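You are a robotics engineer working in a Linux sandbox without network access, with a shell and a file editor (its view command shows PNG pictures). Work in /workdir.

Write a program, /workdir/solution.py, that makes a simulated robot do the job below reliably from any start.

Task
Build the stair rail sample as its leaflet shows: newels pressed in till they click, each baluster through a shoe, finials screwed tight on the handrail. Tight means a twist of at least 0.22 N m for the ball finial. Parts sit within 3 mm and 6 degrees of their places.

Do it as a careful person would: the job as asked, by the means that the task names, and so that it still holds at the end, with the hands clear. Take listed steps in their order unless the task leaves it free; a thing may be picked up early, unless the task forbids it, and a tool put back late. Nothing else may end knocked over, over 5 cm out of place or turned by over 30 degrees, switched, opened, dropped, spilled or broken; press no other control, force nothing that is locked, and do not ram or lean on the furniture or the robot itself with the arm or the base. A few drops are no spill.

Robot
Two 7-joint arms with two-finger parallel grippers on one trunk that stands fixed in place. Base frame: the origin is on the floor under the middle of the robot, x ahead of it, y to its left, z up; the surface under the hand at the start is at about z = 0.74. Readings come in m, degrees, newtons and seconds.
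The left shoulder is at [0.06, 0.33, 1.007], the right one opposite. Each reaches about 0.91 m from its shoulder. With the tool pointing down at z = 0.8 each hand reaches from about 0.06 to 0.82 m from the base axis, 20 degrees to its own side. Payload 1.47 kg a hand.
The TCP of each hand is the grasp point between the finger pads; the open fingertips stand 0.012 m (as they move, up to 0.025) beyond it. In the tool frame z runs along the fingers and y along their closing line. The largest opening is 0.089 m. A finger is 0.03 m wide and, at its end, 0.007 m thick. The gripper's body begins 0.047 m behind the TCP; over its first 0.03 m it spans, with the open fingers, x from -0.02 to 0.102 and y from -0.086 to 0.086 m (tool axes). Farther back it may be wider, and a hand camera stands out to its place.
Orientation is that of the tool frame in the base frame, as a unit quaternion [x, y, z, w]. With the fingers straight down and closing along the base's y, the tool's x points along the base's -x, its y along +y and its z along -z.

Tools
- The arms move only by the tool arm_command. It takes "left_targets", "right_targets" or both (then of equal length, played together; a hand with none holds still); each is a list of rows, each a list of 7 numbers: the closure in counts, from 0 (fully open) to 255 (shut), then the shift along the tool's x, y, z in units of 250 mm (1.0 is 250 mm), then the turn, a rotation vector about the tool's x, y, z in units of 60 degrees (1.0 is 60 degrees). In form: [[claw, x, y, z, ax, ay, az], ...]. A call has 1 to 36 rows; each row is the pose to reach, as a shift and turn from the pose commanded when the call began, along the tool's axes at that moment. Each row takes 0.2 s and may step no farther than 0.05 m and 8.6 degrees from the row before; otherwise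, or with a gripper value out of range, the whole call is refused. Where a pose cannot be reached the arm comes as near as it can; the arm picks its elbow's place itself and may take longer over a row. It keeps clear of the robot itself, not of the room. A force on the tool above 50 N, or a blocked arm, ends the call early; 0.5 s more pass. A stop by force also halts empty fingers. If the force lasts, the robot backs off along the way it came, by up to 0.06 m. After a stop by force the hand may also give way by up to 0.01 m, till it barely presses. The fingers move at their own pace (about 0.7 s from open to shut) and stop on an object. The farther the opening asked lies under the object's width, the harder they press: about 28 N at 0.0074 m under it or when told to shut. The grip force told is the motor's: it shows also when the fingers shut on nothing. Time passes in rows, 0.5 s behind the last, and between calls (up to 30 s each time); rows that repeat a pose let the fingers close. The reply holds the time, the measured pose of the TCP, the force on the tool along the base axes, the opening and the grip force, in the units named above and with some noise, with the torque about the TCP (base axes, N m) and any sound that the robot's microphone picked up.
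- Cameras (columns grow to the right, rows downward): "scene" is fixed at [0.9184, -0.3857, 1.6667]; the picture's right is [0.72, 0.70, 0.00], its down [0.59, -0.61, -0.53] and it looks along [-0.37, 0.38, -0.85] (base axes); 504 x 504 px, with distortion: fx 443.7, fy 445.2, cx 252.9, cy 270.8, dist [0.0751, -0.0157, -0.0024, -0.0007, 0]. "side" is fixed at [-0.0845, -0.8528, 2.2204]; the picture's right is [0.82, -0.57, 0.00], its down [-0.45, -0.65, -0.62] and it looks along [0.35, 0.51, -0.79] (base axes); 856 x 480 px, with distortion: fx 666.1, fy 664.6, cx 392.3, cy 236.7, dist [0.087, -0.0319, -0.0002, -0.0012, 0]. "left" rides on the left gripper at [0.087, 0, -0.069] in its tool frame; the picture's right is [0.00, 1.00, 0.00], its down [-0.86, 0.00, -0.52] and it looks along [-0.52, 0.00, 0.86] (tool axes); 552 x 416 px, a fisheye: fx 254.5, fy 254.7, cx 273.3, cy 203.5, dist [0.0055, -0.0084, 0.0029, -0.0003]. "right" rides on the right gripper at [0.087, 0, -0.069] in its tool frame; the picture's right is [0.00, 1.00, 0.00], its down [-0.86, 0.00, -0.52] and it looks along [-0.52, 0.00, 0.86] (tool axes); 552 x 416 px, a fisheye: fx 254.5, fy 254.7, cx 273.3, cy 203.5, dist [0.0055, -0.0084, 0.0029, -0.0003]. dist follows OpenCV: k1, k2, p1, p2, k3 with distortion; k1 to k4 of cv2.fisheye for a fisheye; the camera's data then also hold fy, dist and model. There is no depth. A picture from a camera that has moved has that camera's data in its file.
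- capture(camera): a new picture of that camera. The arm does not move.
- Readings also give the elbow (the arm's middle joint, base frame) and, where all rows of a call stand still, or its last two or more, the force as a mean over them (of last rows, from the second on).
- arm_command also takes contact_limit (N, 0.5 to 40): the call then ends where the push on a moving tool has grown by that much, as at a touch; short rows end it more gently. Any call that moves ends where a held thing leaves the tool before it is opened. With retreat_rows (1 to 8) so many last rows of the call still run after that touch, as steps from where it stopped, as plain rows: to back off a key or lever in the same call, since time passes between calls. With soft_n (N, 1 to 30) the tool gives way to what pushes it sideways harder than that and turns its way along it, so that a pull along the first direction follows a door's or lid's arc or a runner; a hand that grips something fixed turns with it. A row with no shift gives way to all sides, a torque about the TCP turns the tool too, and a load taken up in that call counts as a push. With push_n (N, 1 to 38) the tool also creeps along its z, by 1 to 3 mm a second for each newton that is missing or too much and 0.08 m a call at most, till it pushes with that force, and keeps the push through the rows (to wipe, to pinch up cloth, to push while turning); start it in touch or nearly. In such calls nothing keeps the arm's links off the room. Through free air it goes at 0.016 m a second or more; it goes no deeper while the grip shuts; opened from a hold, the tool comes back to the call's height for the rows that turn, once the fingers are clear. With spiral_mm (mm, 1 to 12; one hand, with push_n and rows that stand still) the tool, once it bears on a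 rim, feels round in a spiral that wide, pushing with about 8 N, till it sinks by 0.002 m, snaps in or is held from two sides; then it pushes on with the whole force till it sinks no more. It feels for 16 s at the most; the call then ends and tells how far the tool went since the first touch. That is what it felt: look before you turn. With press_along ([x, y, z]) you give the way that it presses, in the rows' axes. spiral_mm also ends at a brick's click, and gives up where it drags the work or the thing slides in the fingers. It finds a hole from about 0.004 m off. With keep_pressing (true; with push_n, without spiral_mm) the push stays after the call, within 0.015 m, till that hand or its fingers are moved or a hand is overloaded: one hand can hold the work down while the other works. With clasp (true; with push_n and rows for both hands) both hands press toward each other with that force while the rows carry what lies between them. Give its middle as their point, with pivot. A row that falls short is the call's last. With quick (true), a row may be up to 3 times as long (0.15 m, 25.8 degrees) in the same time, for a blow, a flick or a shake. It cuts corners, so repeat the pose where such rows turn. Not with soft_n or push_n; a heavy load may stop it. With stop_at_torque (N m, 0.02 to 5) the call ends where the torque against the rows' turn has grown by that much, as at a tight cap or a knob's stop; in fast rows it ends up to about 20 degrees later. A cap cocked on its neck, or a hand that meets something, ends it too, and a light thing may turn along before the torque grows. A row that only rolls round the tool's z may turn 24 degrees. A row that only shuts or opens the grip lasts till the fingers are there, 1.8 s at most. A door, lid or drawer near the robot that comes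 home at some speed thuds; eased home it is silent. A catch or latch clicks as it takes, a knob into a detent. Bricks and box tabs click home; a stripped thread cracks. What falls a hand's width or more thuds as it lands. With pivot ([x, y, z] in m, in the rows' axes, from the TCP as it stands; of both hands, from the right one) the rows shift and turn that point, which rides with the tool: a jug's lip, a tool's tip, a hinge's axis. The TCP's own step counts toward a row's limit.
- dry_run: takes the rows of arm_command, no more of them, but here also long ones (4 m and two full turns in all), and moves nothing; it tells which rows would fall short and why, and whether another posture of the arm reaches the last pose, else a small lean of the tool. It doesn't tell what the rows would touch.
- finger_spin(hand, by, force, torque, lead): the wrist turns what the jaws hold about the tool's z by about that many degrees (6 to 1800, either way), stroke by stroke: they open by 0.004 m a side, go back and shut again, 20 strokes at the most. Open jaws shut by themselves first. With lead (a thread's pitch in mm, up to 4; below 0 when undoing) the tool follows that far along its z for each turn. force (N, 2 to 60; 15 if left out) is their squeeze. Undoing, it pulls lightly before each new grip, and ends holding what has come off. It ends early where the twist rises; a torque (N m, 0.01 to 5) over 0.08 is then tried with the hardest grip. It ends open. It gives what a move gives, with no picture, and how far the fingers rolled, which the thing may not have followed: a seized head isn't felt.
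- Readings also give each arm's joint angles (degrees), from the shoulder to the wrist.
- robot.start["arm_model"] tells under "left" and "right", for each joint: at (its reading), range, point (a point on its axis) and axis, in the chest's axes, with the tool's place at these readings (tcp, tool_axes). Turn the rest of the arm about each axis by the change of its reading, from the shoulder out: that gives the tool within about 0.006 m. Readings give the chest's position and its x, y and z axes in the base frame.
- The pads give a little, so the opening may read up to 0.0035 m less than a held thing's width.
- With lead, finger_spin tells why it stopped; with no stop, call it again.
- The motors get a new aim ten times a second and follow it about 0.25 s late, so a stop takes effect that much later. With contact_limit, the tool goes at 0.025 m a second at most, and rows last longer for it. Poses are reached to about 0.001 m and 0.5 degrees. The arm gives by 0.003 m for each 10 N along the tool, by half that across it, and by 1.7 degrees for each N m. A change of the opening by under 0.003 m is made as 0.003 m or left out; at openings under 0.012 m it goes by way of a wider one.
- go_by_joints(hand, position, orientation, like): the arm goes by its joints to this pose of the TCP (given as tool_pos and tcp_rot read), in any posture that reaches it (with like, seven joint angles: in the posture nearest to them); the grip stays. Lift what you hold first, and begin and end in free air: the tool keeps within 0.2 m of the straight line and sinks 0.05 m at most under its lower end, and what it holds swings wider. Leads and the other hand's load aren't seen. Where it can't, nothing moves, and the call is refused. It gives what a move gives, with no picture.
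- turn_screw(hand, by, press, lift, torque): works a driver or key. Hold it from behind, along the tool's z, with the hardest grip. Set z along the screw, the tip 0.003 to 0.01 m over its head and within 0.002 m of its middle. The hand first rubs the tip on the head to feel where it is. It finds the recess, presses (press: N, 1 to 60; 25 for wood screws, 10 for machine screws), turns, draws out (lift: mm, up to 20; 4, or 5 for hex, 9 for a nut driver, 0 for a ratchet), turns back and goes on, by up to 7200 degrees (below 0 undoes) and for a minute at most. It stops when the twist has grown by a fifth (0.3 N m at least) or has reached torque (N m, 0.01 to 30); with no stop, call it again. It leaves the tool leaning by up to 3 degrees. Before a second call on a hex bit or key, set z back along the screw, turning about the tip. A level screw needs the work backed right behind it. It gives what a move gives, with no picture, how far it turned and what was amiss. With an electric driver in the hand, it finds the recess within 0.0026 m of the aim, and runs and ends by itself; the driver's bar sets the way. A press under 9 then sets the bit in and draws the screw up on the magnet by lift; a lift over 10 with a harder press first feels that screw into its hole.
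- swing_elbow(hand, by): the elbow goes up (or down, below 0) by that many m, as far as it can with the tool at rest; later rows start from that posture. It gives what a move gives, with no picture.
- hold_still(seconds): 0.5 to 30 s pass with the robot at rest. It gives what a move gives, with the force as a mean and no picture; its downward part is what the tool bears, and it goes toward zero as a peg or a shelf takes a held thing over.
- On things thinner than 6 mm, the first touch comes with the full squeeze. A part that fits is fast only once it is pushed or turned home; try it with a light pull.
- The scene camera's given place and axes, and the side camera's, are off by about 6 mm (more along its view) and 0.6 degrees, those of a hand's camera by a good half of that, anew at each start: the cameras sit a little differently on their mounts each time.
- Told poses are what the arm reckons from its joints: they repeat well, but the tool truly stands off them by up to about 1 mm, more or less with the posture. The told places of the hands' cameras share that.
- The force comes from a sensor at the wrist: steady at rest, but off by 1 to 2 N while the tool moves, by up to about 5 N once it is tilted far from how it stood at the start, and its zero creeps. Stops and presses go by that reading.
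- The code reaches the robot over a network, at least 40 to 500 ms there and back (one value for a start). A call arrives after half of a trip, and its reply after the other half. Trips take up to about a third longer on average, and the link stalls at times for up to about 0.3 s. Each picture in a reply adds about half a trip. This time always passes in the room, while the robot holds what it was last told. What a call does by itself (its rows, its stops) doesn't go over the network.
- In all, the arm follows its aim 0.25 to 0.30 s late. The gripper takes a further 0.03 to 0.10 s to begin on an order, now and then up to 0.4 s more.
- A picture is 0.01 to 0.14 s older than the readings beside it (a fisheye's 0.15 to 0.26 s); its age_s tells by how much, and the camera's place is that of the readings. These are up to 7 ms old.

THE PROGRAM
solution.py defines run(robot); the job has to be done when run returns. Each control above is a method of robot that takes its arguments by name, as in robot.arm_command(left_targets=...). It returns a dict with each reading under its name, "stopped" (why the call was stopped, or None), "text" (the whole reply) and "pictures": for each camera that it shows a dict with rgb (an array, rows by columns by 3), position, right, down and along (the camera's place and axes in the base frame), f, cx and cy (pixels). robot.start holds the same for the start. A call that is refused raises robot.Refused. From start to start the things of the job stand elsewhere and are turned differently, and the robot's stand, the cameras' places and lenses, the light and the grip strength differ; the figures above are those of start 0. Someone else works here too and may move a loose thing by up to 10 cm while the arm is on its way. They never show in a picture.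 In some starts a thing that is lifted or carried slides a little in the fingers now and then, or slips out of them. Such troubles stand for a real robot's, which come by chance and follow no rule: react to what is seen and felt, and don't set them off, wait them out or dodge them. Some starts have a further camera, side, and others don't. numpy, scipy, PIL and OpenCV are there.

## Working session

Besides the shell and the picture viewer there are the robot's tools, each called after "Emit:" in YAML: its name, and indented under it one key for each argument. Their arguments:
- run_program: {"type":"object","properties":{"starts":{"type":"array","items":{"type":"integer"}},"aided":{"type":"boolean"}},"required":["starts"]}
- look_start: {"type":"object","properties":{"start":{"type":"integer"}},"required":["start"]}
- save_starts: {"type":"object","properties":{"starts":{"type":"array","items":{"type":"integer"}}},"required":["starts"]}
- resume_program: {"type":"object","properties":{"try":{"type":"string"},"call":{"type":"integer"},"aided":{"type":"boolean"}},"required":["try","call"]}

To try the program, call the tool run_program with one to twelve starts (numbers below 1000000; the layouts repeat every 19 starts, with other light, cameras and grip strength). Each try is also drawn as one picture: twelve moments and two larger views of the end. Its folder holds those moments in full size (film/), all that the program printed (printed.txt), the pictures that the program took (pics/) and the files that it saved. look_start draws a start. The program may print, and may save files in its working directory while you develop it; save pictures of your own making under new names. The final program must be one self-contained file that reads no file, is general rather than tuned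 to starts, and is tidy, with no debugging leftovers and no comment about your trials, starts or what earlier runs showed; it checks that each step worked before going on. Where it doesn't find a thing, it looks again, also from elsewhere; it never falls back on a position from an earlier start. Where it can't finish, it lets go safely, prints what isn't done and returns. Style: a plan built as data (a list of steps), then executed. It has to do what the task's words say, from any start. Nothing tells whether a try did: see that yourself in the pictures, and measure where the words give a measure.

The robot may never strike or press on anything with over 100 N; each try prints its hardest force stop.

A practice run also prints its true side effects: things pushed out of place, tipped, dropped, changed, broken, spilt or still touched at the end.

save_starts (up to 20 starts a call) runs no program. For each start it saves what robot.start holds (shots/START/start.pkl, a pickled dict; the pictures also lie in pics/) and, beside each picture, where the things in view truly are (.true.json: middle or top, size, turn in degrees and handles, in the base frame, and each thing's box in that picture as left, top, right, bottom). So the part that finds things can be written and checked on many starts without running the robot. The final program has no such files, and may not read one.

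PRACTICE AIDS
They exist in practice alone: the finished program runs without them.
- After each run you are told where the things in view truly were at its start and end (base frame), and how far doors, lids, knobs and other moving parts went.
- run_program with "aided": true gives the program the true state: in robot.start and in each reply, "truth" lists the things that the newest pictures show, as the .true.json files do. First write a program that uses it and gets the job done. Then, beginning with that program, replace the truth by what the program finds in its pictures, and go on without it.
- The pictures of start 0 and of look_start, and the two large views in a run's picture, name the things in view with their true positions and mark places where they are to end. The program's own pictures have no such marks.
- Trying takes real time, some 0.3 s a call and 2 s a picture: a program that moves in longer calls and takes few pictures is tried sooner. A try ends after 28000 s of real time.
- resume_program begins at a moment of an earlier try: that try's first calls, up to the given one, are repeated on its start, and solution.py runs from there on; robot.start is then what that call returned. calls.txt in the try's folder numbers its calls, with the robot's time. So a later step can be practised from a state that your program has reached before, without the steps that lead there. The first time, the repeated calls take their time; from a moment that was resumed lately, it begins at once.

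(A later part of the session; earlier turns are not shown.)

```bash
cd /workdir; cat src/00_head.py src/10_shapes.py
```

```text
"""Builds the stair rail sample with two arms and the cameras on their hands.

The hands survey the table, calibrate their cameras on it and fit edge models to the parts. The plan
is a list of steps; each step looks again, moves one part along a checked path and verifies the result.
Lengths are in metres (part drawings in millimetres), angles in degrees, poses are 4 x 4 matrices.
"""
import itertools

import cv2
import numpy as np
from scipy.optimize import least_squares
from scipy.sparse.csgraph import dijkstra
from scipy.spatial.transform import Rotation

MM = 0.001
TABLE = 0.74
HANDS = ("left", "right")


# ---------------------------------------------------------------- geometry

def unit(v):
    v = np.asarray(v, float)
    return v / (np.linalg.norm(v, axis=-1, keepdims=True) + 1e-12)


def frame(axes=np.eye(3), origin=(0, 0, 0)):
    pose = np.eye(4)
    pose[:3, :3], pose[:3, 3] = axes, origin
    return pose


def shift(x=0.0, y=0.0, z=0.0):
    return frame(origin=(x, y, z))


def turn(axis, degrees):
    return frame(Rotation.from_euler(axis, degrees, degrees=True).as_matrix())


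def inverse(pose):
    return frame(pose[:3, :3].T, -pose[:3, :3].T @ pose[:3, 3])


def carry(pose, points):
    return np.asarray(points) @ pose[:3, :3].T + pose[:3, 3]


def squared(axes):
    """The rotation matrix nearest to a rounded one."""
    u, _, vt = np.linalg.svd(np.asarray(axes, float))
    return u @ vt


def nudged(pose, twist, pivot):
    """The pose after a shift twist[:3] and a turn twist[3:] (radians) about the pivot."""
    axes = Rotation.from_rotvec(twist[3:]).as_matrix()
    return frame(axes, pivot + twist[:3] - axes @ pivot) @ pose


def angle_between(a, b):
    """Degrees of turn from one pose to another."""
    cosine = (np.sum(a[:3, :3] * b[:3, :3]) - 1) / 2
    return float(np.degrees(np.arccos(np.clip(cosine, -1, 1))))


def distance(a, b):
    return float(np.linalg.norm(a[:3, 3] - b[:3, 3]))


def tool_pose(position, yaw, tilt=0.0):
    """A tool that points down, turned by yaw and leaning by tilt (above 0: camera on top)."""
    return shift(*position) @ turn("z", yaw) @ turn("y", 180 + tilt)


def box_table(rows):
    """Boxes given in millimetres as (x0, x1, y0, y1, z0, z1), as (poses, half sizes)."""
    spans = np.array(rows, float).reshape(-1, 3, 2) * MM
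    return np.array([shift(*middle) for middle in spans.mean(2)]), np.abs(np.diff(spans)[..., 0]) / 2


def placed(pose, boxes):
    return pose @ boxes[0], boxes[1]


def joined(tables):
    return tuple(np.concatenate(column) for column in zip(*tables))


def gaps(poses, halves, room, far=0.04):
    """For boxes poses[..., k] with half sizes halves[k]: the gap to the nearest box of the room, at most far."""
    shape, (room_poses, room_halves) = poses.shape[:-2], room
    halves = np.broadcast_to(halves, shape + (3,)).reshape(-1, 3)
    poses = poses.reshape(-1, 4, 4)
    result = np.full(len(poses), far)
    apart = np.einsum("nri,rij->nrj", poses[:, None, :3, 3] - room_poses[:, :3, 3], room_poses[:, :3, :3],
                      optimize=True)
    outside = np.linalg.norm(np.maximum(np.abs(apart) - room_halves, 0), axis=2)
    mine, theirs = np.nonzero(outside < np.linalg.norm(halves, axis=1)[:, None] + far)
    t, a, b = apart[mine, theirs], room_halves[theirs], halves[mine]
    axes = room_poses[theirs, :3, :3].transpose(0, 2, 1) @ poses[mine, :3, :3]
    size = np.abs(axes)
    gap = np.maximum((np.abs(t) - a - np.einsum("nij,nj->ni", size, b)).max(1),
                     (np.abs(np.einsum("ni,nij->nj", t, axes)) - b - np.einsum("ni,nij->nj", a, size)).max(1))
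    i, j = [1, 2, 0], [2, 0, 1]
    across = np.abs(t[:, j, None] * axes[:, i] - t[:, i, None] * axes[:, j]) - a[:, i, None] * size[:, j] \
        - a[:, j, None] * size[:, i] - b[:, None, i] * size[:, :, j] - b[:, None, j] * size[:, :, i]
    length = np.sqrt(np.maximum(1 - axes ** 2, 1e-9))
    np.minimum.at(result, mine, np.maximum(gap, np.where(length > 0.05, across / length, -1).max((1, 2))))
    return result.reshape(shape)


# ---------------------------------------------------------------- the parts as drawings

def oblong(z, length, width=None, x=0.0, y=0.0):
    a, b = length / 2, (width or length) / 2
    return np.array([[x + a, y + b, z], [x - a, y + b, z], [x - a, y - b, z], [x + a, y - b, z]])


def circle(z, radius, x=0.0, y=0.0, corners=16):
    t = np.arange(corners) * 2 * np.pi / corners
    radius = radius * (1 + 1 / np.cos(np.pi / corners)) / 2
    return np.stack([x + radius * np.cos(t), y + radius * np.sin(t), np.full(corners, float(z))], 1)


def squares(*sections):
    return [oblong(z, side) for z, side in sections]


def turned(*sections, x=0.0, corners=16):
    return [circle(z, radius, x, corners=corners) for z, radius in sections]


def moulding(half_length, *profile):
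    """A bar along x; its profile (y, z) runs anticlockwise."""
    return [np.array([[x, y, z] for y, z in profile], float) for x in (-half_length, half_length)]


SILHOUETTE, STEP, CREASE = 0, 1, 2
WOOD, IRON, WHITE, STEEL = range(4)


class Shape:
    """A rigid thing: stacks of rings for its look, marks on its faces and boxes for its bulk.

    solids: (material, rings); marks: (outline, face normal, is the inside brighter); hollow: rings of a bore.
    """

    def __init__(self, solids, boxes, marks=(), hollow=None, spacing=3.0, turns=1):
        self.material = solids[0][0]
        self.boxes = box_table(boxes)
        self.turns = turns
        self.labels = [np.array(outline) * MM for outline, _, brighter in marks if brighter]
        self._edges, self._hulls = [], []
        for material, rings in solids:
            self._add_solid(material, np.array(rings, float), hollow)
        for outline, normal, brighter in marks:
            self._add_mark(np.array(outline, float), np.array(normal, float), brighter)
        self._sample(spacing)
        most = max(len(hull) for hull in self._hulls)
        self.planes = np.array([np.resize(hull, (most, 4)) for hull in self._hulls]) * [1, 1, 1, MM]
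        self.corners = np.concatenate([np.concatenate(rings) for _, rings in solids]) * MM
        self.middle = (self.corners.min(0) + self.corners.max(0)) / 2
        self.radius = np.linalg.norm(self.corners - self.middle, axis=1).max()

    def _add_solid(self, material, rings, hollow):
        axis = unit(rings[-1].mean(0) - rings[0].mean(0))
        normals, centres = self._faces(rings)
        for k in range(len(rings) - 1):
            sides = np.c_[normals[k], np.sum(normals[k] * centres[k], 1)]
            ends = [[*-axis, -axis @ rings[k, 0]], [*axis, axis @ rings[k + 1, 0]]]
            if hollow is None and axis @ (rings[k + 1, 0] - rings[k, 0]) > 0.01:
                self._hulls.append(np.r_[sides, ends])
        if hollow is None:
            return self._add_skin(material, rings, axis)
        bore = np.array(hollow, float)
        self._add_skin(material, np.r_[bore[:1], rings, bore[::-1]], None)
        sides = np.c_[normals.reshape(-1, 3), np.sum(normals * centres, 2).ravel()]
        for normal, centre in zip(*[faces[0] for faces in self._faces(bore)]):
            self._hulls.append(np.r_[sides, [[*-axis, -axis @ rings[0, 0]], ends[1], [*-normal, -normal @ centre]]])

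    @staticmethod
    def _faces(rings):
        beside = np.roll(rings, -1, 1)
        normals = unit(np.cross(beside[1:] - rings[:-1], rings[1:] - beside[:-1]))
        return normals, (rings[:-1] + rings[1:] + beside[:-1] + beside[1:]) / 4

    def _add_skin(self, material, rings, axis):
        """Edges with the two faces that meet there; without an axis the rings close on themselves."""
        normals, centres = self._faces(rings)
        count, corners = rings.shape[:2]
        for k, j in itertools.product(range(count), range(corners)):
            a, b = rings[k, j], rings[k, (j + 1) % corners]
            if k < count - 1:
                self._edges.append((a, rings[k + 1, j], normals[k, j - 1], normals[k, j],
                                    centres[k, j - 1], centres[k, j], material, corners < 12, 0))
            if axis is None and k == count - 1:
                continue
            below = (normals[k - 1, j], centres[k - 1, j]) if k or axis is None else (-axis, rings[0].mean(0))
            above = (normals[k, j], centres[k, j]) if k < count - 1 else (axis, rings[k].mean(0))
            self._edges.append((a, b, below[0], above[0], below[1], above[1], material, True, 0))

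    def _add_mark(self, outline, normal, brighter):
        middle = outline.mean(0)
        for a, b in zip(outline, np.roll(outline, -1, 0)):
            beyond = a + b - middle
            sides = (middle, beyond) if brighter else (beyond, middle)
            self._edges.append((a, b, normal, normal, *sides, self.material, False, 1))

    def _sample(self, spacing):
        a, b, n1, n2, c1, c2, material, crisp, mark = (np.array(column) for column in zip(*self._edges))
        length = np.linalg.norm(b - a, axis=1)
        along = unit(b - a)
        into = [unit(c - a - along * np.sum((c - a) * along, 1, keepdims=True)) for c in (c1, c2)]
        counts = np.maximum(1, np.round(length / spacing)).astype(int)
        edge = np.repeat(np.arange(len(a)), counts)
        share = np.concatenate([(np.arange(n) + 0.5) / n for n in counts])
        self.points = (a[edge] + (b - a)[edge] * share[:, None]) * MM
        self.along, self.length = along[edge], (length / counts)[edge] * MM
        self.normals, self.into = np.stack([n1, n2], 1)[edge], np.stack(into, 1)[edge]
        self.sharp = (crisp & (np.sum(n1 * n2, 1) < 0.8))[edge]
        self.stuff, self.mark = material[edge], mark[edge] > 0

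    def hides(self, eye, points, slack=0.0003):
        """Which of the points lie behind this thing as seen from the eye (all in its own frame)."""
        rays = points - eye
        reach = np.clip((rays @ (self.middle - eye)) / np.sum(rays * rays, 1), 0, 1)
        near = np.linalg.norm(eye + rays * reach[:, None] - self.middle, axis=1) < self.radius
        hidden = np.zeros(len(points), bool)
        if near.any():
            room = (self.planes[..., 3] - slack - self.planes[..., :3] @ eye)[..., None]
            rate = self.planes[..., :3] @ rays[near].T
            crossing = room / np.where(np.abs(rate) < 1e-12, 1e-12, rate)
            enter = np.where(rate < -1e-12, crossing, 0).max(1)
            leave = np.where(rate > -1e-12, crossing, 1).min(1)
            hidden[near] = (np.maximum(enter, 0) < np.minimum(leave, 1)).any(0)
        return hidden

    def contains(self, points, slack=0.0):
        return ((self.planes[..., :3] @ points.T) < self.planes[..., 3:] + slack).all(1).any(0)

    def alike(self):
        """The turns that leave the thing looking the same."""
        return [turn("z", 360 * k / self.turns) for k in range(self.turns)]


UP, DOWNWARD = (0, 0, 1), (0, 0, -1)
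BALUSTER_HOLES, NEWEL_HOLES, DOWELS = (-102, -34, 34, 102), (-170, 170), (-68, 68)


def newel_shape(material, body, marks=()):
    return Shape([*[(material, rings) for rings in body], (material, squares((0, 24), (22, 24))),
                  (STEEL, turned((180, 4), (233, 4), corners=12))],
                 [(-12, 12, -12, 12, 0, 22), (-21, 21, -21, 21, 22, 180), (-4, 4, -4, 4, 180, 233)],
                 marks, spacing=4, turns=4)


def flutes():
    face = [np.array([[21, y - 1.4, 62], [21, y + 1.4, 62], [21, y + 1.4, 162], [21, y - 1.4, 162]])
            for y in (-9, 0, 9)]
    return [(carry(turn("z", yaw), outline), carry(turn("z", yaw), (1, 0, 0)), False)
            for yaw in (0, 90, 180, 270) for outline in face]


def skirt_shape(material):
    walls = [(-29.5, 29.5, 21.7, 29.5, 0, 26), (-29.5, 29.5, -29.5, -21.7, 0, 26)]
    walls += [(y0, y1, x0, x1, z0, z1) for x0, x1, y0, y1, z0, z1 in walls]
    return Shape([(material, squares((0, 59), (17.5, 59), (26, 49.5)))], walls, hollow=squares((0, 43.5), (26, 43.5)), turns=4)


def baluster_shape(ornament, radius):
    return Shape([(IRON, squares((0, 12.7), (182, 12.7))), (IRON, turned((182, 4), (189, 4), (193, 2), corners=12)),
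                  (IRON, turned(*ornament))],
                 [(-6.4, 6.4, -6.4, 6.4, 0, 182), (-4, 4, -4, 4, 182, 193),
                  (-radius, radius, -radius, radius, ornament[0][0], ornament[-1][0])], spacing=4, turns=4)


BASE = Shape(
    [(WOOD, moulding(210, (50, 0), (50, 32), (-58, 32), (-63, 31), (-67, 27), (-68, 22), (-66, 16), (-50, 0))),
     *[(WOOD, turned((32, 4), (47, 4), x=x, corners=12)) for x in DOWELS]],
    [(-210, 210, -68, 50, 0, 32), (-72, -64, -4, 4, 32, 47), (64, 72, -4, 4, 32, 47)],
    [*[(oblong(32, 14, x=x), UP, False) for x in BALUSTER_HOLES],
     *[(oblong(32, 25.4, x=x), UP, False) for x in NEWEL_HOLES],
     (oblong(32, 132, 17, y=-41.5), UP, True), (oblong(32, 50, 12, x=-172, y=-42), UP, True)], spacing=5)
SHOE_RAIL = Shape(
    [(WOOD, [oblong(0, 274, 46), oblong(16, 274, 46)])], [(-137, 137, -23, 23, 0, 16)],
    [mark for z, normal in ((16, UP), (0, DOWNWARD)) for mark in
     [*[(oblong(z, 14, x=x), normal, False) for x in BALUSTER_HOLES],
      *[(circle(z, 4.5, x, corners=8), normal, False) for x in DOWELS]]], spacing=4, turns=2)
HANDRAIL = Shape(
    [(WOOD, moulding(200, (23, 0), (25.2, 9), (25.2, 32), (23.5, 37), (19, 40),
                     (-19, 40), (-23.5, 37), (-25.2, 32), (-25.2, 9), (-23, 0)))],
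    [(-200, 200, -26, 26, 0, 40)],
    [(circle(z, 5, x, corners=8), normal, False) for x in NEWEL_HOLES for z, normal in ((40, UP), (0, DOWNWARD))],
    spacing=5, turns=2)
SHOE = Shape([(IRON, squares((0, 32), (9.5, 32), (22, 21)))], [(-16, 16, -16, 16, 0, 22)], spacing=2, turns=4)
TWISTED = baluster_shape(((80, 6), (86, 7.6), (146, 7.6), (152, 6)), 8)
KNUCKLE = baluster_shape(((96, 6.5), (101, 9), (107, 8.5), (115, 13), (121, 13), (129, 8.5), (135, 9), (140, 6.5)), 13)
WHITE_NEWEL = newel_shape(WHITE, [squares((22, 42), (178, 42), (180, 39))], flutes())
OAK_NEWEL = newel_shape(WOOD, [
    squares((22, 42), (62, 42), (71, 30)), squares((140, 30), (148, 42), (178, 42), (180, 39)),
    turned((71, 14), (75, 17.5), (81, 14), (93, 18.7), (128, 13.5), (135, 17.5), (140, 14))])
WHITE_SKIRT, OAK_SKIRT = skirt_shape(WHITE), skirt_shape(WOOD)
FINIAL = Shape(
    [(WOOD, turned((0, 15.5), (15.2, 15.5), (17, 10),
                   *[(34.4 + 17.6 * np.sin(t), 17.6 * np.cos(t)) for t in np.radians(range(-54, 90, 17))]))],
    [(-14, 14, -14, 14, 0, 18), (-15.5, 15.5, -15.5, 15.5, 18, 52)],
    [(circle(0, 4.5, corners=8), DOWNWARD, False)], spacing=2.5, turns=24)
BALL = np.array([0, 0, 34.4]) * MM
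RACK = Shape([(WOOD, [oblong(0, 240, 70), oblong(38, 240, 70)])], [(-120, 120, -35, 35, 0, 38)], spacing=5, turns=2)
STAND = Shape([(WOOD, [oblong(0, 170, 70), oblong(30, 170, 70)])], [(-85, 85, -35, 35, 0, 30)],
              [(oblong(30, 26, x=x), UP, False) for x in (-45, 45)], spacing=5, turns=2)
LEAFLET = Shape(
    [(WHITE, moulding(210, (0, 0), (1, 0), (154, 265.5), (153, 266)))],
    [(-210, 210, 19 * k, 200, 0, 33.3 * (k + 1)) for k in range(8)],
    [([(x, 0.5 * up, 0.866 * up) for x, up in ((9, 21), (193, 21), (193, 73), (9, 73))], (0, -0.866, 0.5), False)],
    spacing=10)
LEAFLET_PICTURE = Shape([(WOOD, [oblong(z, 195, 60, x=101, y=23) for z in (0, 42)])], [(9, 193, 0, 46, 0, 42)])


def finger_tip(opening):
    """How far the fingertips stand beyond the TCP; the fingers swing on links of 55 mm."""
    return (np.sqrt(55 ** 2 - (opening / MM / 2 - 9) ** 2) - 30) * MM


def gripper_rows(opening):
    """The hand as boxes in the tool frame (millimetres); the first four are the fingers."""
    y, tip = opening / MM / 2, finger_tip(opening) / MM
    side = [(-16, 16, y, y + 8, tip - 12, tip), (-16, 16, y, y + 14, tip - 62, tip - 12),
            (-12, 12, y, y + 24, tip - 75, tip - 50), (-9, 9, 30, y * 0.8 + 54, tip - 105, tip - 62)]
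    rows = [row for x0, x1, y0, y1, z0, z1 in side for row in ((x0, x1, y0, y1, z0, z1), (x0, x1, -y1, -y0, z0, z1))]
    return rows + [(-22, 30, -53, 53, -80, -45), (-38, 38, -55, 55, -170, -80), (-58, -30, -20, 20, -122, -82),
                   (72, 113, -16, 16, -100, -65), (35, 90, -12, 12, -130, -85)]
```

```bash
cd /workdir; cat src/20_view.py src/30_fit.py
```

```text
# ---------------------------------------------------------------- pictures

class View:
    """A hand camera's picture with its place; mount is the camera's own error, colour its white."""

    def __init__(self, picture, tool, opening, mount=np.eye(4), colour=None):
        self.rgb = np.asarray(picture["rgb"], np.float32)
        self.told = frame(squared([picture["right"], picture["down"], picture["along"]]).T, picture["position"])
        self.focal = np.array([picture["f"], picture["fy"]])
        self.centre = np.array([picture["cx"], picture["cy"]])
        self.lens = np.array(picture["dist"], float)
        self.tool, self.opening = tool, opening
        self.place(mount)
        self.free = self._free_pixels()
        self.balance(self.table_colour() if colour is None else colour)

    def place(self, mount):
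        self.pose = self.told @ mount
        self.eye = self.pose[:3, 3]

    def project(self, points):
        x, y, z = np.moveaxis((points - self.eye) @ self.pose[:3, :3], -1, 0)
        radius = np.hypot(x, y) + 1e-9
        t = np.minimum(np.arctan2(radius, z), 1.6)
        k, t2 = self.lens, t * t
        scale = t * (1 + t2 * (k[0] + t2 * (k[1] + t2 * (k[2] + t2 * k[3])))) / radius
        return np.stack([x * scale * self.focal[0] + self.centre[0], y * scale * self.focal[1] + self.centre[1]], -1)

    @staticmethod
    def read(image, pixels, mode=cv2.INTER_LINEAR):
        grid = np.asarray(pixels, np.float32)
        values = cv2.remap(image, grid.reshape(len(grid), -1, 2), None, mode)
        return values.reshape(grid.shape[:-1] + image.shape[2:])

    def _free_pixels(self):
        """Where the picture shows the room: inside the lens's circle and not the hand itself."""
        height, width = self.rgb.shape[:2]
        v, u = np.mgrid[:height, :width]
        free = (np.hypot(u - self.centre[0], v - self.centre[1]) < 0.49 * width).astype(np.uint8)
        free[:2], free[int(0.86 * height):], free[:, :2], free[:, -2:] = 0, 0, 0, 0
        for row in gripper_rows(self.opening)[:8]:
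            spans = [np.linspace(low, high, 4) * MM for low, high in np.reshape(row, (3, 2))]
            pixels = self.project(carry(self.tool, np.array(list(itertools.product(*spans)))))
            cv2.fillConvexPoly(free, cv2.convexHull(pixels.round().astype(np.int32)), 0)
        return cv2.erode(free, np.ones((5, 5), np.uint8))

    def _table_pixels(self):
        pixels = self.project(table_grid(0.008)).reshape(-1, 1, 2)
        colours = self.read(self.rgb, pixels)[self.read(self.free, pixels, cv2.INTER_NEAREST) > 0] + 1
        return colours[colours.sum(1) > 150] if len(colours) > 200 else self.rgb[self.free > 0] + 1

    def table_colour(self):
        colours = self._table_pixels()
        warmth = (colours[:, 0] - colours[:, 2]) / colours.sum(1)
        grey = np.median(colours[warmth < np.percentile(warmth, 20) + 0.05], 0)
        return grey / grey.mean()

    def balance(self, colour):
        """Two channels, lightness and warmth, in which the table reads about (1, 0)."""
        colours = self._table_pixels() / colour
        grey = colours[np.abs(colours[:, 0] - colours[:, 2]) < 0.06 * colours.sum(1)]
        level = np.clip(np.median(grey), 90, 200) if len(grey) > 50 else 140
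        red, green, blue = np.moveaxis(self.rgb / (colour * level).astype(np.float32), -1, 0)
        self.tones = cv2.GaussianBlur(np.dstack([(red + green + blue) / 3, red - blue]), (0, 0), 0.6)


def stuff_of(tones):
    """How much lightness and warmth look like wood, iron and white paint, each from 0 to 1."""
    light, warmth = tones[..., 0], tones[..., 1] / (tones[..., 0] + 0.1)
    wood = np.clip((warmth - 0.15) / 0.3, 0, 1)
    iron = np.clip((0.6 - light) / 0.25, 0, 1) * (1 - wood)
    white = np.clip((light - 0.95) / 0.4, 0, 1) * (1 - wood)
    return np.stack([wood, iron, white], -1)


AREA = np.array([[0.2, 1.0], [-0.7, 0.72]])


def table_grid(step, z=TABLE, area=AREA):
    xs, ys = (np.arange(low, high, step, dtype=np.float32) for low, high in area)
    return np.stack(np.broadcast_arrays(xs[:, None], ys[None], np.float32(z)), -1)


# ---------------------------------------------------------------- calibration of a hand's camera

def table_matches(views, reach):
    """Spots of the table's grain found in two views each: (view, view, ray, ray), rays in camera axes."""
    grid, half, grains, usable = table_grid(MM), 12, [], []
    for view in views:
        pixels = view.project(grid)
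        tones = view.read(view.tones, pixels, cv2.INTER_CUBIC)
        rays = unit(grid - view.eye)
        bare = (stuff_of(cv2.GaussianBlur(tones, (0, 0), 1.5))[..., :2].sum(-1) < 0.15) & (rays[..., 2] < -0.6)
        bare &= (rays @ view.pose[:3, 2] > 0.55) & (view.read(view.free, pixels, cv2.INTER_NEAREST) > 0)
        usable.append(cv2.erode(bare.astype(np.uint8), np.ones((2 * half + 5,) * 2, np.uint8), borderValue=0))
        light = np.log(np.maximum(tones[..., 0], 0.05))
        grains.append(cv2.GaussianBlur(light, (0, 0), 1) - cv2.GaussianBlur(light, (0, 0), 6))
    found, wide = [], half + reach
    for i, j in itertools.combinations(range(len(views)), 2):
        both = np.pad((usable[i] & usable[j])[wide:-wide, wide:-wide], wide)
        spots = cv2.goodFeaturesToTrack(grains[i], 40, 0.02, 18, mask=both, blockSize=11) if both.any() else None
        for v, u in ([] if spots is None else spots.reshape(-1, 2).astype(int)):
            offset = peak_offset(cv2.matchTemplate(grains[j][u - wide:u + wide + 1, v - wide:v + wide + 1],
                                                   grains[i][u - half:u + half + 1, v - half:v + half + 1],
                                                   cv2.TM_CCOEFF_NORMED))
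            if offset is not None:
                found.append((i, j, carry(inverse(views[i].pose), grid[u, v]),
                              carry(inverse(views[j].pose), grid[u, v] + np.r_[offset, 0] * MM)))
    return found


def peak_offset(match):
    """Where a clear peak of a correlation lies from its middle, or None."""
    a, b = np.unravel_index(match.argmax(), match.shape)
    if match[a, b] < 0.75 or min(a, b) < 1 or max(a, b) > len(match) - 2:
        return None
    m = match[a - 1:a + 2, b - 1:b + 2].astype(float)
    mixed = (m[2, 2] + m[0, 0] - m[2, 0] - m[0, 2]) / 4
    curve = np.array([[m[2, 1] + m[0, 1] - 2 * m[1, 1], mixed], [mixed, m[1, 2] + m[1, 0] - 2 * m[1, 1]]])
    if np.linalg.eigvalsh(curve).max() > -0.02:
        return None
    return np.array([a, b]) - len(match) // 2 - np.linalg.solve(curve, [m[2, 1] - m[0, 1], m[1, 2] - m[1, 0]]) / 2


def calibrate(views):
    """The camera's mount error that makes all views agree on the table, and their misfit (None: too little seen)."""
    told, spread = np.array([view.told for view in views]), np.repeat([0.004, 0.008], 3)
    error, misfit = np.zeros(6), None
    for reach in (16, 5):
        matches = table_matches(views, reach)
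        if len(matches) < 60:
            break
        first, second, rays_first, rays_second = (np.array(column) for column in zip(*matches))

        def residuals(scaled):
            poses = told @ nudged(np.eye(4), scaled * spread, np.zeros(3))
            spots = []
            for index, rays in ((first, rays_first), (second, rays_second)):
                eye, way = poses[index, :3, 3], np.einsum("nij,nj->ni", poses[index, :3, :3], rays)
                spots.append(eye[:, :2] + way[:, :2] * ((TABLE - eye[:, 2]) / way[:, 2])[:, None])
            return np.r_[(spots[0] - spots[1]).ravel() / 0.0003, scaled]

        for loss in ("soft_l1", "cauchy"):
            result = least_squares(residuals, error, loss=loss)
            error = result.x
        misfit = float(np.median(np.abs(result.fun))) * 0.0003
        for view in views:
            view.place(nudged(np.eye(4), error * spread, np.zeros(3)))
    return nudged(np.eye(4), error * spread, np.zeros(3)), misfit


# ---------------------------------------------------------------- fitting a drawing to pictures

class Part:
    """A thing in the room; seat is its pose on the base once it has been built in."""

    def __init__(self, name, shape, pose=None):
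        self.name, self.shape, self.pose, self.seat = name, shape, pose, None

    @property
    def middle(self):
        return carry(self.pose, self.shape.middle)


class Outline:
    """The edges of a thing that a view should show, with what the picture holds across each of them."""
    STEP = 0.5

    def __init__(self, shape, pose, view, others, reach):
        eye = carry(inverse(pose), view.eye)
        facing = np.einsum("nkj,nj->nk", shape.normals, unit(eye - shape.points))
        front = facing > 0.02
        rim = (front[:, 0] != front[:, 1]) & ~shape.mark
        inner = (shape.sharp | shape.mark) & (facing.min(1) > 0.15) & (shape.stuff != IRON)
        keep = np.flatnonzero(rim | inner)
        points = carry(pose, shape.points[keep])
        pixels = view.project(points)
        shown = view.read(view.free, np.r_[pixels, [[0, 0]]][:, None], cv2.INTER_NEAREST)[:-1, 0] > 0
        for thing, place in [(shape, pose)] + [(other.shape, other.pose) for other in others]:
            back = inverse(place)
            shown[shown] = ~thing.hides(carry(back, view.eye), carry(back, points[shown]))
        keep, self.points, self.pixels = keep[shown], points[shown], pixels[shown]
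        self.count = len(keep)
        if not self.count:
            return
        upward = shape.normals[keep] @ pose[2, :3]
        self.kind = np.where(rim[keep], SILHOUETTE,
                             np.where(shape.mark[keep] | (np.abs(upward[:, 0] - upward[:, 1]) > 0.6), STEP, CREASE))
        side = np.where(rim[keep], front[keep, 1], upward[:, 1] > upward[:, 0] + 0.01).astype(int)
        self.lit = upward[np.arange(self.count), side] > 0.6
        self.stuff = shape.stuff[keep]
        self.motion = np.stack([view.project(self.points + step) - self.pixels for step in np.eye(3) * 1e-4], -1) / 1e-4
        along, inward = (np.einsum("nij,nj->ni", self.motion, way @ pose[:3, :3].T)
                         for way in (shape.along[keep], shape.into[keep, side]))
        self.weight = np.minimum(np.linalg.norm(along, axis=1) * shape.length[keep] / 3, 1.5)
        along = unit(along)
        self.normal = along[:, ::-1] * [1, -1]
        self.normal *= np.where(np.sum(self.normal * inward, 1) < 0, -1, 1)[:, None]
        self._read(view, along, reach)

    def _read(self, view, along, reach):
        offsets = np.arange(-reach - 2, reach + 2.1, self.STEP)
        line = self.pixels[:, None] + offsets[:, None] * self.normal[:, None]
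        tones = sum(view.read(view.tones, line + k * along[:, None]) for k in (-1.2, 0, 1.2)) / 3
        light, warmth = np.moveaxis((tones[:, 5:-3] - tones[:, 3:-5]), -1, 0)
        self.inside, outside = stuff_of(tones[:, 8:]), stuff_of(tones[:, :-8])
        rim = np.select([self.stuff[:, None] == k for k in (WOOD, IRON, WHITE)],
                        [np.maximum(warmth, 0) * 1.3 + np.abs(light) * outside[..., 1] + outside[..., 0]
                         * np.hypot(light, warmth) * self.inside[..., 0],
                         np.maximum(-light, 0) * (1 - self.inside[..., 0]),
                         np.where(self.lit[:, None], np.maximum(light, 0), np.abs(light)) + np.maximum(-warmth, 0)],
                        np.abs(light) + np.maximum(-warmth, 0))
        self.evidence = np.select([self.kind[:, None] == SILHOUETTE, self.kind[:, None] == STEP],
                                  [rim, np.maximum(light, 0)], np.abs(light) * 0.7)
        self.evidence *= view.read(view.free, line[:, 4:-4], cv2.INTER_NEAREST)

    def slopes(self, pivot):
        """How far each edge moves along its normal, in pixels, for a twist about the pivot."""
        push = np.einsum("ni,nij->nj", self.normal, self.motion)
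        return np.c_[push, np.cross(self.points - pivot, push)]


def peaks_of(evidence):
    """Offsets (pixels) and strengths (0 to 1) of the edges found along each line."""
    before, here, after = evidence[:, :-2], evidence[:, 1:-1], evidence[:, 2:]
    top = (here > before) & (here >= after)
    fine = np.where(top, (after - before) / (2 * (2 * here - before - after) + 1e-9), 0)
    offsets = (np.arange(here.shape[1]) - here.shape[1] // 2 + fine) * Outline.STEP
    return offsets, np.where(top, here ** 2 / (here ** 2 + 0.07 ** 2), 0)


def freedom(shifts, turns, axes=np.eye(3)):
    """Columns of twists, one spread long each: shifts (mm) along and turns (degrees) about the axes."""
    spread = np.r_[np.array(shifts) * MM, np.radians(turns)]
    return (np.kron(np.eye(2), axes) * spread)[:, spread > 0]


def on_table(millimetres, degrees):
    return freedom((millimetres, millimetres, 0), (0, 0, degrees))


def outlines(shape, pose, views, others, reach):
    found = [Outline(shape, pose, view, others, reach) for view in views]
    return [outline for outline in found if outline.count]


def gathered(seen, name):
    return np.concatenate([getattr(outline, name) for outline in seen])


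def evened(weight, slopes):
    """Weights that give every direction of motion the same say, so that a bar's ends count like its sides."""
    normal = slopes.T @ (slopes * weight[:, None])
    normal += 0.02 * np.trace(normal) / len(normal) * np.eye(len(normal))
    return weight * np.sum(slopes @ np.linalg.inv(normal) * slopes, 1)


def fit(shape, start, views, free, others=(), pivot=None, search=True):
    """The pose near start, within the given freedom, whose edges lie on those in the views."""
    pivot = carry(start, shape.middle) if pivot is None else pivot
    amounts, pose = np.zeros(free.shape[1]), start
    for stage, width in enumerate((None, 1.5, 0.8) if search else (1.5, 0.8)):
        seen = outlines(shape, pose, views, others, 5 if width else 24)
        if not seen:
            break
        slopes = np.concatenate([outline.slopes(pivot) for outline in seen]) @ free
        evidence, weight = gathered(seen, "evidence"), gathered(seen, "weight")
        if width is None:
            amounts = searched(evidence, slopes, evened(weight, slopes))
        else:
            amounts = amounts + settled(evidence, slopes, weight, amounts, width)
        pose = nudged(start, free @ amounts, pivot)
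    return pose


def searched(evidence, slopes, weight):
    """The amounts, out of many tried, that bring most edges onto evidence."""
    rng = np.random.default_rng(0)
    rows, weight = np.unique(rng.choice(len(weight), 600, p=weight / weight.sum()), return_counts=True)
    evidence, slopes = evidence[rows], slopes[rows]
    strength = (evidence ** 2 / (evidence ** 2 + 0.1 ** 2)).astype(np.float32)
    best, middle = np.zeros(slopes.shape[1]), evidence.shape[1] // 2
    for scale, count, blur in ((1.0, 2500, 3.0), (0.3, 500, 2.0), (0.1, 300, 1.0)):
        smooth = np.pad(cv2.GaussianBlur(strength, (15, 1), blur), ((0, 0), (1, 1)))
        tries = best + scale * np.r_[[best * 0], rng.normal(size=(count, len(best)))]
        index = np.clip(np.round(tries @ slopes.T / Outline.STEP).astype(int) + middle + 1, 0, smooth.shape[1] - 1)
        score = smooth[np.arange(len(weight)), index] @ weight / weight.sum() - 0.004 * np.sum(tries ** 2, 1)
        best = tries[score.argmax()]
    return best


def settled(evidence, slopes, weight, amounts, width):
    """The robust least-squares step that draws each edge to the peaks near it."""
    offsets, strength = peaks_of(evidence)
    step = np.zeros(len(amounts))
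    for _ in range(8):
        misses = offsets - (slopes @ step)[:, None]
        belief = strength * np.exp(-0.5 * (misses / width) ** 2)
        belief /= belief.sum(1, keepdims=True) + 0.15
        trust = weight / (2 * width ** 2)
        normal = slopes.T @ (slopes * (belief.sum(1) * trust)[:, None]) + np.eye(len(step))
        step += np.linalg.solve(normal, slopes.T @ (np.sum(belief * misses, 1) * trust) - amounts - step)
    return step


def support(shape, pose, views, others=()):
    """The share of a thing's edges that the views bear out, and how many edges they could show."""
    seen = outlines(shape, pose, views, others, 3)
    if not seen:
        return 0.0, 0.0
    offsets, strength = peaks_of(gathered(seen, "evidence"))
    borne = (strength * np.exp(-0.5 * (offsets / 1.1) ** 2)).max(1)
    weight, stuff = gathered(seen, "weight"), gathered(seen, "stuff")
    wood, iron, _ = gathered(seen, "inside")[:, 6].T
    colour = np.select([stuff == WOOD, stuff == IRON, stuff == WHITE], [wood, iron, 1 - wood - iron], 1 - wood)
    rim = weight * (gathered(seen, "kind") == SILHOUETTE)
    right_colour = min(1.0, colour @ rim / (rim.sum() + 1e-9) / 0.7)
    say = evened(weight, np.concatenate([outline.slopes(pose[:3, 3])[:, :2] for outline in seen]))
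    return float(borne @ say / say.sum() * right_colour), float(weight.sum())
```

```bash
cd /workdir; cat src/35_find.py src/40_chain.py src/45_arm.py
```

```text
# ---------------------------------------------------------------- finding things

class Rest:
    """One way in which a thing may lie on the table, and the heights (mm) at which it is told best."""

    def __init__(self, shape, heights, tipped=0.0, about="y", turns=None):
        pose = turn(about, tipped) @ shift(*-shape.middle)
        self.pose = shift(z=TABLE - carry(pose, shape.corners)[:, 2].min()) @ pose
        self.shape, self.heights = shape, heights
        self.turns = turns or (shape.turns if tipped % 180 == 0 else 1)
        self.reach = np.linalg.norm(carry(self.pose, shape.corners)[:, :2], axis=1).max()

    def at(self, x, y, yaw):
        return shift(x, y) @ turn("z", yaw) @ self.pose

    def stencil(self, height, step):
        """A picture of its section, above 0 within and below 0 in a band around it."""
        half = int(self.reach / step) + 6
        spots = table_grid(step / 3, TABLE + (height - 1) * MM, np.array([[-half - 1 / 3, half + 0.5]] * 2) * step)
        section = self.shape.contains(carry(inverse(self.pose), spots.reshape(-1, 3))).reshape(spots.shape[:2])
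        section = section.astype(np.uint8)
        for label in self.shape.labels:
            corners = (carry(self.pose, label) - spots[0, 0])[:, 1::-1] * 3 / step
            cv2.fillConvexPoly(section, corners.round().astype(np.int32), 0)
        band = cv2.dilate(section, cv2.getStructuringElement(cv2.MORPH_ELLIPSE, (19, 19))) - section
        both = section / max(section.sum(), 1) - band / max(band.sum(), 1)
        return 9 * cv2.resize(both.astype(np.float32), (2 * half + 1,) * 2, interpolation=cv2.INTER_AREA)


# For each shape: the ways in which it is laid out, then the ways in which it may come down after a fall.
RESTS = {
    BASE: ([Rest(BASE, [32])], []),
    HANDRAIL: ([Rest(HANDRAIL, [32])], [Rest(HANDRAIL, [42], 90, "x"), Rest(HANDRAIL, [32], 180, "x")]),
    SHOE_RAIL: ([Rest(SHOE_RAIL, [16])], [Rest(SHOE_RAIL, [42], 90, "x", turns=2)]),
    STAND: ([Rest(STAND, [26])], []),
    RACK: ([Rest(RACK, [32])], []),
    LEAFLET: ([Rest(LEAFLET_PICTURE, [42])], []),
    SHOE: ([Rest(SHOE, [8, 16])], [Rest(SHOE, [16], 180), Rest(SHOE, [16], 90), Rest(SHOE, [16], 114)]),
    FINIAL: ([Rest(FINIAL, [16], 88)], [Rest(FINIAL, [8, 32])]),
    WHITE_NEWEL: ([Rest(WHITE_NEWEL, [42], 90), Rest(WHITE_NEWEL, [180])], []),
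    OAK_NEWEL: ([Rest(OAK_NEWEL, [26], 90), Rest(OAK_NEWEL, [42, 100, 180])], []),
    TWISTED: ([], [Rest(TWISTED, [8], 89.5)]),
    KNUCKLE: ([], [Rest(KNUCKLE, [8], 86.5)]),
    **{skirt: ([Rest(skirt, [26])], [Rest(skirt, [26], 180), Rest(skirt, [32], 100)])
       for skirt in (WHITE_SKIRT, OAK_SKIRT)},
}


def clearest(views, point, count):
    """The views that show a point best."""
    def merit(view):
        shown = view.read(view.free, view.project(point)[None, None], cv2.INTER_NEAREST)[0, 0]
        return (0.2 + shown) * (unit(point - view.eye) @ view.pose[:3, 2]) / np.linalg.norm(point - view.eye)
    return sorted(views, key=merit, reverse=True)[:count]


class Search:
    """Looks for things in a set of views: stencils on level slices of the room suggest, edges decide."""
    STEP = 0.002

    def __init__(self, views, area=AREA):
        self.views, self.area, self.slices = views, area, {}

    def slice(self, height):
        if height not in self.slices:
            grid = table_grid(self.STEP, TABLE + height * MM, self.area)
            total, weights = 0, 0.02
            for view in self.views:
                pixels = view.project(grid)
                weight = np.clip(-unit(grid - view.eye)[..., 2:] - 0.4, 0, 1) ** 2
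                weight *= view.read(view.free, pixels, cv2.INTER_NEAREST)[..., None]
                total, weights = total + stuff_of(view.read(view.tones, pixels)) * weight, weights + weight
            self.slices[height] = (total / weights).astype(np.float32)
        return self.slices[height]

    def suggestions(self, rest, count, known):
        """Poses away from the known things at which the thing's sections match the slices best."""
        coarse = 2 if rest.reach > 0.13 else 1
        step = self.STEP * coarse
        maps = [np.ascontiguousarray(cv2.blur(self.slice(height), (2 * coarse - 1,) * 2)[::coarse, ::coarse,
                                                                                         rest.shape.material])
                for height in rest.heights]
        stencils = [rest.stencil(height, step) for height in rest.heights]
        period, size = 360 / rest.turns, stencils[0].shape
        yaws = np.linspace(0, period, int(np.ceil(period / min(15, np.degrees(2 * step / rest.reach)))), False)
        best, best_yaw = np.full(maps[0].shape, -1.0), np.zeros(maps[0].shape)
        for yaw in yaws:
            spin = cv2.getRotationMatrix2D((size[0] // 2, size[0] // 2), yaw, 1)
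            score = sum(cv2.filter2D(image, -1, cv2.warpAffine(stencil, spin, size), borderType=cv2.BORDER_REPLICATE)
                        for image, stencil in zip(maps, stencils)) / len(maps)
            best_yaw[score > best], best = yaw, np.maximum(best, score)
        heart = (np.argwhere(stencils[0] > 0).mean(0) - size[0] // 2) * step
        reversed_ = shift(*2 * heart) @ turn("z", 180)
        best[best < cv2.dilate(best, np.ones((7, 7)))] = -1
        for other in known:
            corners = (carry(other.pose, other.shape.corners)[:, :2] - self.area[:, 0]) / step
            cv2.fillConvexPoly(best, cv2.convexHull(corners[:, ::-1].round().astype(np.int32)), -1.0)
        for _ in range(count):
            u, v = np.unravel_index(best.argmax(), best.shape)
            if best[u, v] < 0.08:
                return
            x, y = self.area[:, 0] + np.array([u, v]) * step
            yield rest.at(x, y, best_yaw[u, v])
            if rest.turns == 1:
                yield shift(x, y) @ turn("z", best_yaw[u, v]) @ reversed_ @ rest.pose
            cv2.circle(best, (int(v), int(u)), int(max(0.02, rest.reach / 3) / step), -1.0, -1)

    def candidates(self, shape, known, fallen=False, count=6):
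        """(support, pose) of places where the thing may be, clear of the known things, the best first."""
        found = []
        for rest in RESTS[shape][0] + (RESTS[shape][1] if fallen else []):
            free = [pose for pose in self.suggestions(rest, 5 * count, known) if not overlaps(shape, pose, known)]
            for pose in free[:count * (2 if rest.turns == 1 else 1)]:
                views = clearest(self.views, carry(pose, shape.middle), 6)
                doubt = 8 if shape is LEAFLET else 5
                pose = fit(shape, pose, views, on_table(doubt, np.degrees(doubt * MM / rest.reach)), known)
                if shape is FINIAL and rest.turns == 1:
                    pose = fit(shape, swung_round(pose, views, known), views, on_table(2, 10), known)
                share, edges = support(shape, pose, views, known)
                found.append((share * min(1, edges / 40), pose))
        return sorted(found, key=lambda item: -item[0])


def swung_round(pose, views, known):
    """A lying finial turned about its ball to where the views show its collar."""
    ball = carry(pose, BALL)
    return max((nudged(pose, np.radians([0, 0, 0, 0, 0, yaw]), ball) for yaw in range(0, 360, 20)),
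               key=lambda tried: support(FINIAL, tried, views, known)[0])


# What lies on the table, the most telling first: (name, shape, how many).
KIT = [("base", BASE, 1), ("leaflet", LEAFLET, 1), ("handrail", HANDRAIL, 1), ("shoe rail", SHOE_RAIL, 1),
       ("newel stand", STAND, 1), ("oak newel", OAK_NEWEL, 1), ("rack", RACK, 1),
       ("white newel", WHITE_NEWEL, 1), ("oak skirt", OAK_SKIRT, 1), ("white skirt", WHITE_SKIRT, 1),
       ("finial", FINIAL, 2), ("shoe", SHOE, 4)]
CONVINCING = 0.38


def balusters_in(rack, views, known):
    """The balusters that stand in the rack's four holes."""
    found = []
    for x in (-90, -30, 30, 90):
        start, options = rack.pose @ shift(x * MM, 0, 6 * MM), []
        near = clearest(views, carry(start, TWISTED.middle), 8)
        for name, shape in (("twisted baluster", TWISTED), ("knuckle baluster", KNUCKLE)):
            pose = fit(shape, start, near, on_table(1.5, 0.5), known)
            options.append((support(shape, pose, near, known)[0], Part(name, shape, pose)))
        share, part = max(options, key=lambda option: option[0])
        if share > 0.3:
            found.append(part)
    return found


def find_kit(views, known, fallen=False):
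    """Adds to the known things whatever the views show of the rest."""
    search = Search(views)
    for name, shape, count in KIT:
        missing = count - sum(part.shape is shape for part in known)
        for share, pose in search.candidates(shape, known, fallen, missing + 6) if missing else []:
            if missing and share > CONVINCING and not overlaps(shape, pose, known):
                known.append(Part(name, shape, pose))
                missing -= 1
                if shape is RACK:
                    known.extend(balusters_in(known[-1], views, known))


def overlaps(shape, pose, others, depth=0.01):
    if not others:
        return False
    return gaps(*placed(pose, shape.boxes), joined(placed(o.pose, o.shape.boxes) for o in others)).min() < -depth


# ---------------------------------------------------------------- kinematics

class Chain:
    """One arm's joints. All methods work on many postures (rows of radians) at once."""
    EASY = np.radians([[-165, 165], [-100, 105], [-150, 150], [18, 147], [-150, 150], [-82, 150], [-163, 163]])
    LINKS = np.array([[0.065, 0.065, 0.19], [0.08, 0.08, 0.08], [0.055, 0.055, 0.17], [0.062, 0.08, 0.062],
                      [0.047, 0.047, 0.07]])

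    def __init__(self, model, chest):
        self.at, self.limits = np.radians(model["at"]), np.radians(model["range"])
        self.points, self.axes = np.array(model["point"]) + chest, unit(model["axis"])
        self.tool = frame(squared(model["tool_axes"]).T, np.array(model["tcp"]) + chest)
        self.skews = np.array([np.cross(np.eye(3), axis) for axis in self.axes])
        self.shoulder = self.points[0]

    def forward(self, joints):
        """The tool's poses, and a point on and the direction of each joint's axis."""
        angles = np.atleast_2d(joints) - self.at
        turned_by, moved_by = np.tile(np.eye(3), (len(angles), 1, 1)), np.zeros((len(angles), 3))
        points, axes = [], []
        for point, axis, skew, angle in zip(self.points, self.axes, self.skews, angles.T[..., None, None]):
            points.append(turned_by @ point + moved_by)
            axes.append(turned_by @ axis)
            turned_by = turned_by @ (np.eye(3) + np.sin(angle) * skew + (1 - np.cos(angle)) * (skew @ skew))
            moved_by = points[-1] - turned_by @ point
        poses = np.tile(np.eye(4), (len(angles), 1, 1))
        poses[:, :3, :3], poses[:, :3, 3] = turned_by, moved_by
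        return poses @ self.tool, np.stack(points, 1), np.stack(axes, 1)

    def solve(self, poses, seeds, steps=12, upright=0.0, limits=None):
        """Postures near the seeds for the poses, and which arrive. upright draws the elbow up on the way."""
        joints, limits = np.array(np.atleast_2d(seeds), float), self.limits if limits is None else limits
        for step in range(steps + 1):
            tools, points, axes = self.forward(joints)
            twist = Rotation.from_matrix(poses[..., :3, :3] @ tools[:, :3, :3].transpose(0, 2, 1)).as_rotvec()
            error = np.c_[poses[..., :3, 3] - tools[:, :3, 3], 0.25 * twist]
            size = np.linalg.norm(error, axis=1, keepdims=True)
            if step == steps or (size.max() < 1e-4 and not upright):
                return joints, size[:, 0] < 0.001
            rates = np.concatenate([np.cross(axes, tools[:, None, :3, 3] - points), 0.25 * axes], 2)
            inverted = rates @ np.linalg.inv(rates.transpose(0, 2, 1) @ rates + 1e-4 * np.eye(6))
            wish = -joints * [0, 0, 1, 0, 0.05, 0, 0] * (upright if step < steps - 5 else 0)
            error = error * np.minimum(1, 0.12 / (size + 1e-9)) - np.einsum("nj,nji->ni", wish, rates)
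            joints = np.clip(joints + wish + np.einsum("nji,ni->nj", inverted, error), limits[:, 0], limits[:, 1])

    def postures(self, poses):
        """The easiest posture for each pose and its strain (infinite where there is none)."""
        wrists = poses[:, :3, 3] - 0.247 * poses[:, :3, 2] - self.shoulder
        seeds = np.tile([[0, 0.1, 0, 1.6, twist, bend, 0] for twist, bend in ((0, 1.2), (0, -0.8), (1.4, 1), (-1.4, 1))],
                        (len(poses), 1, 1))
        seeds[..., 0] = np.arctan2(wrists[:, 1:2], wrists[:, :1]) * self.axes[0, 2]
        seeds, targets = seeds.reshape(-1, 7), np.repeat(poses, 4, 0)
        roll = self.forward(seeds)[0][:, :3, :3].transpose(0, 2, 1) @ targets[:, :3, :3]
        seeds[:, 6] = -np.arctan2(roll[:, 1, 0] - roll[:, 0, 1], roll[:, 0, 0] + roll[:, 1, 1])
        joints, arrived = self.solve(targets, seeds, 24, 0.5, np.r_[self.EASY[:6], [[-9, 9]]])
        joints[:, 6] = (joints[:, 6] + np.pi) % (2 * np.pi) - np.pi
        strain = np.where(arrived, self.strain(joints), np.inf).reshape(-1, 4)
        return joints.reshape(-1, 4, 7)[np.arange(len(poses)), strain.argmin(1)], strain.min(1)

    def strain(self, joints):
        slack = np.minimum(joints - self.EASY[:, 0], self.EASY[:, 1] - joints)
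        strain = np.abs(joints) @ [0, 0, 0.5, 0, 0.2, 0, 0.05] + 0.5 * np.exp(-slack / 0.15).sum(1)
        return np.where(slack.min(1) < -1e-6, np.inf, strain)

    def follow(self, start, poses):
        """The postures that the arm takes along a line of poses, or None where it would fall short."""
        joints, path = start, []
        for pose in poses:
            joints, arrived = self.solve(pose, joints, limits=self.limits * 0.985)
            if not arrived[0] or joints[0, 3] > np.radians(152):
                return None
            path.append(joints[0])

    def links(self, joints):
        """Poses of the boxes round upper arm, elbow, forearm, wrist and flange."""
        tools, points, axes = self.forward(joints)
        poses = np.tile(np.eye(4), (len(tools), 5, 1, 1))
        upper = axes[:, 2] * np.sign(np.sum(axes[:, 2] * (points[:, 2] - points[:, 1]), 1, keepdims=True))
        fore = axes[:, 4] * np.sign(np.sum(axes[:, 4] * (points[:, 5] - points[:, 3]), 1, keepdims=True))
        for k, (middle, y, z) in enumerate([
                (points[:, 1] + 0.14 * upper, axes[:, 3], upper), (points[:, 3], axes[:, 3], fore),
                (points[:, 5] - 0.19 * fore, axes[:, 5], fore), (points[:, 5], axes[:, 5], fore),
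                (tools[:, :3, 3] - 0.235 * tools[:, :3, 2], axes[:, 5], tools[:, :3, 2])]):
            poses[:, k, :3] = np.stack([np.cross(y, z), y, z, middle], -1)
        return poses


def line(start, end, step=0.02, swing=5.0):
    """Poses on the straight way from start (left out) to end."""
    count = max(1, int(np.ceil(max(distance(start, end) / step, angle_between(start, end) / swing))))
    twist = np.r_[end[:3, 3] - start[:3, 3], Rotation.from_matrix(end[:3, :3] @ start[:3, :3].T).as_rotvec()]
    return [nudged(start, twist * k / count, start[:3, 3]) for k in range(1, count + 1)]


class Arm:
    """What the planner knows of an arm: its chain, its posture and the other arm."""

    def __init__(self, name, start):
        self.name = name
        self.chain = Chain(start["arm_model"][name], np.array(start["chest position"]))
        self.joints, self.opening = np.radians(start[name + "_joint angles"]), start[name + "_grip_width"]

    def boxes(self):
        tool = self.chain.forward(self.joints)[0][0]
        return joined([(self.chain.links(self.joints)[0], Chain.LINKS), placed(tool, box_table(gripper_rows(0.089)))])

    def link_gap(self, joints, room):
        return gaps(self.chain.links(joints)[:, 2:], Chain.LINKS[2:], room).min()

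    def clearance(self, joints, opening, room, load=None):
        """The least gap between the room and the arm, its hand and its load (boxes in the tool frame)."""
        poses, halves = joined([box_table(gripper_rows(opening)), *([load] if load else [])])
        tools = self.chain.forward(joints)[0]
        return min(gaps(tools[:, None] @ poses, halves, room).min(), self.link_gap(joints, room))

    def sweep(self, joints, poses, opening, room):
        """The postures along a short way close to things, or None if it is not clear."""
        fingers, body = hand_gaps(np.array(poses), opening, room)
        if fingers.min() < 0.001 or body.min() < 0.0035:
            return None
        path = self.chain.follow(joints, poses)
        return path if path is not None and self.link_gap(np.r_[path, [joints]], room) > 0.008 else None

    def between(self, first, last, step=0.012):
        """Postures on the straight way in joint space, so close that no point of the hand steps further."""
        count = int(np.abs(last - first) @ [0.7, 0.7, 0.4, 0.6, 0.3, 0.35, 0.2] / step / 1.5) + 2
        return np.linspace(first, last, count)

    def route(self, goal, opening, room, load=None, margin=0.02):
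        """Postures that lead clear of the room to the goal, as corners of a path, or None."""
        ends = np.array([self.joints, goal])
        tools = self.chain.forward(ends)[0]
        rng = np.random.default_rng(0)
        stops, seeds = [], []
        for k, rise in itertools.product((0, 1), (0.04, 0.09, 0.16, 0.24, 0.32)):
            inward = unit((self.chain.shoulder - tools[k, :3, 3]) * [1, 1, 0])
            stops += [shift(*inward * pull + [0, 0, rise]) @ tools[k] for pull in (0, 0.04 + rise / 2)]
            seeds += [ends[k]] * 2
        for share in rng.random(40):
            seeds.append(ends[0] + share * (ends[1] - ends[0]))
            stops.append(shift(*rng.normal((-0.05, 0, 0.15), 0.09)) @ self.chain.forward(seeds[-1])[0][0])
        nodes, arrived = self.chain.solve(np.array(stops), seeds, 20, limits=self.chain.limits * 0.96)
        nodes = np.array([*ends, *(node for node in nodes[arrived & (nodes[:, 3] < Chain.EASY[3, 1])]
                                   if self.clearance(node[None], opening, room, load) > margin)])
        places = self.chain.forward(nodes)[0][:, :3, 3]
        lengths = 0.05 + np.linalg.norm(places[:, None] - places, axis=2) \
            + 0.15 * np.linalg.norm(nodes[:, None] - nodes, axis=2)
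        tight = [min(margin, self.clearance(end[None], opening, room, load) - 0.001) for end in ends]
        checked = set()
        for _ in range(250):
            total, before = dijkstra(lengths, indices=0, return_predecessors=True)
            if np.isinf(total[1]):
                break
            path = [1]
            while path[0]:
                path.insert(0, before[path[0]])
            for a, b in zip(path, path[1:]):
                if (a, b) not in checked:
                    if not self._clear(nodes[a], nodes[b], [tight[n] if n < 2 else margin for n in (a, b)],
                                       margin, opening, room, load):
                        lengths[a, b] = lengths[b, a] = np.inf
                        break
                    checked.add((a, b))
            else:
                return nodes[path]
        return None

    def _clear(self, first, last, tight, margin, opening, room, load):
        """Whether a leg keeps the margin; near its ends, what the ends themselves keep is enough."""
        joints = self.between(first, last)
        places = self.chain.forward(joints)[0][:, :3, 3]
        needs = np.min([least + 0.15 * np.linalg.norm(places - end, axis=1)
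                        for least, end in zip(tight, places[[0, -1]])] + [np.full(len(places), margin)], 0)
        poses, halves = joined([box_table(gripper_rows(opening)), *([load] if load else [])])
        found = np.c_[gaps(self.chain.forward(joints)[0][:, None] @ poses, halves, room, margin),
                      gaps(self.chain.links(joints)[:, 2:], Chain.LINKS[2:], room, margin)]
        return bool((found.min(1) >= needs - 1e-9).all())
```

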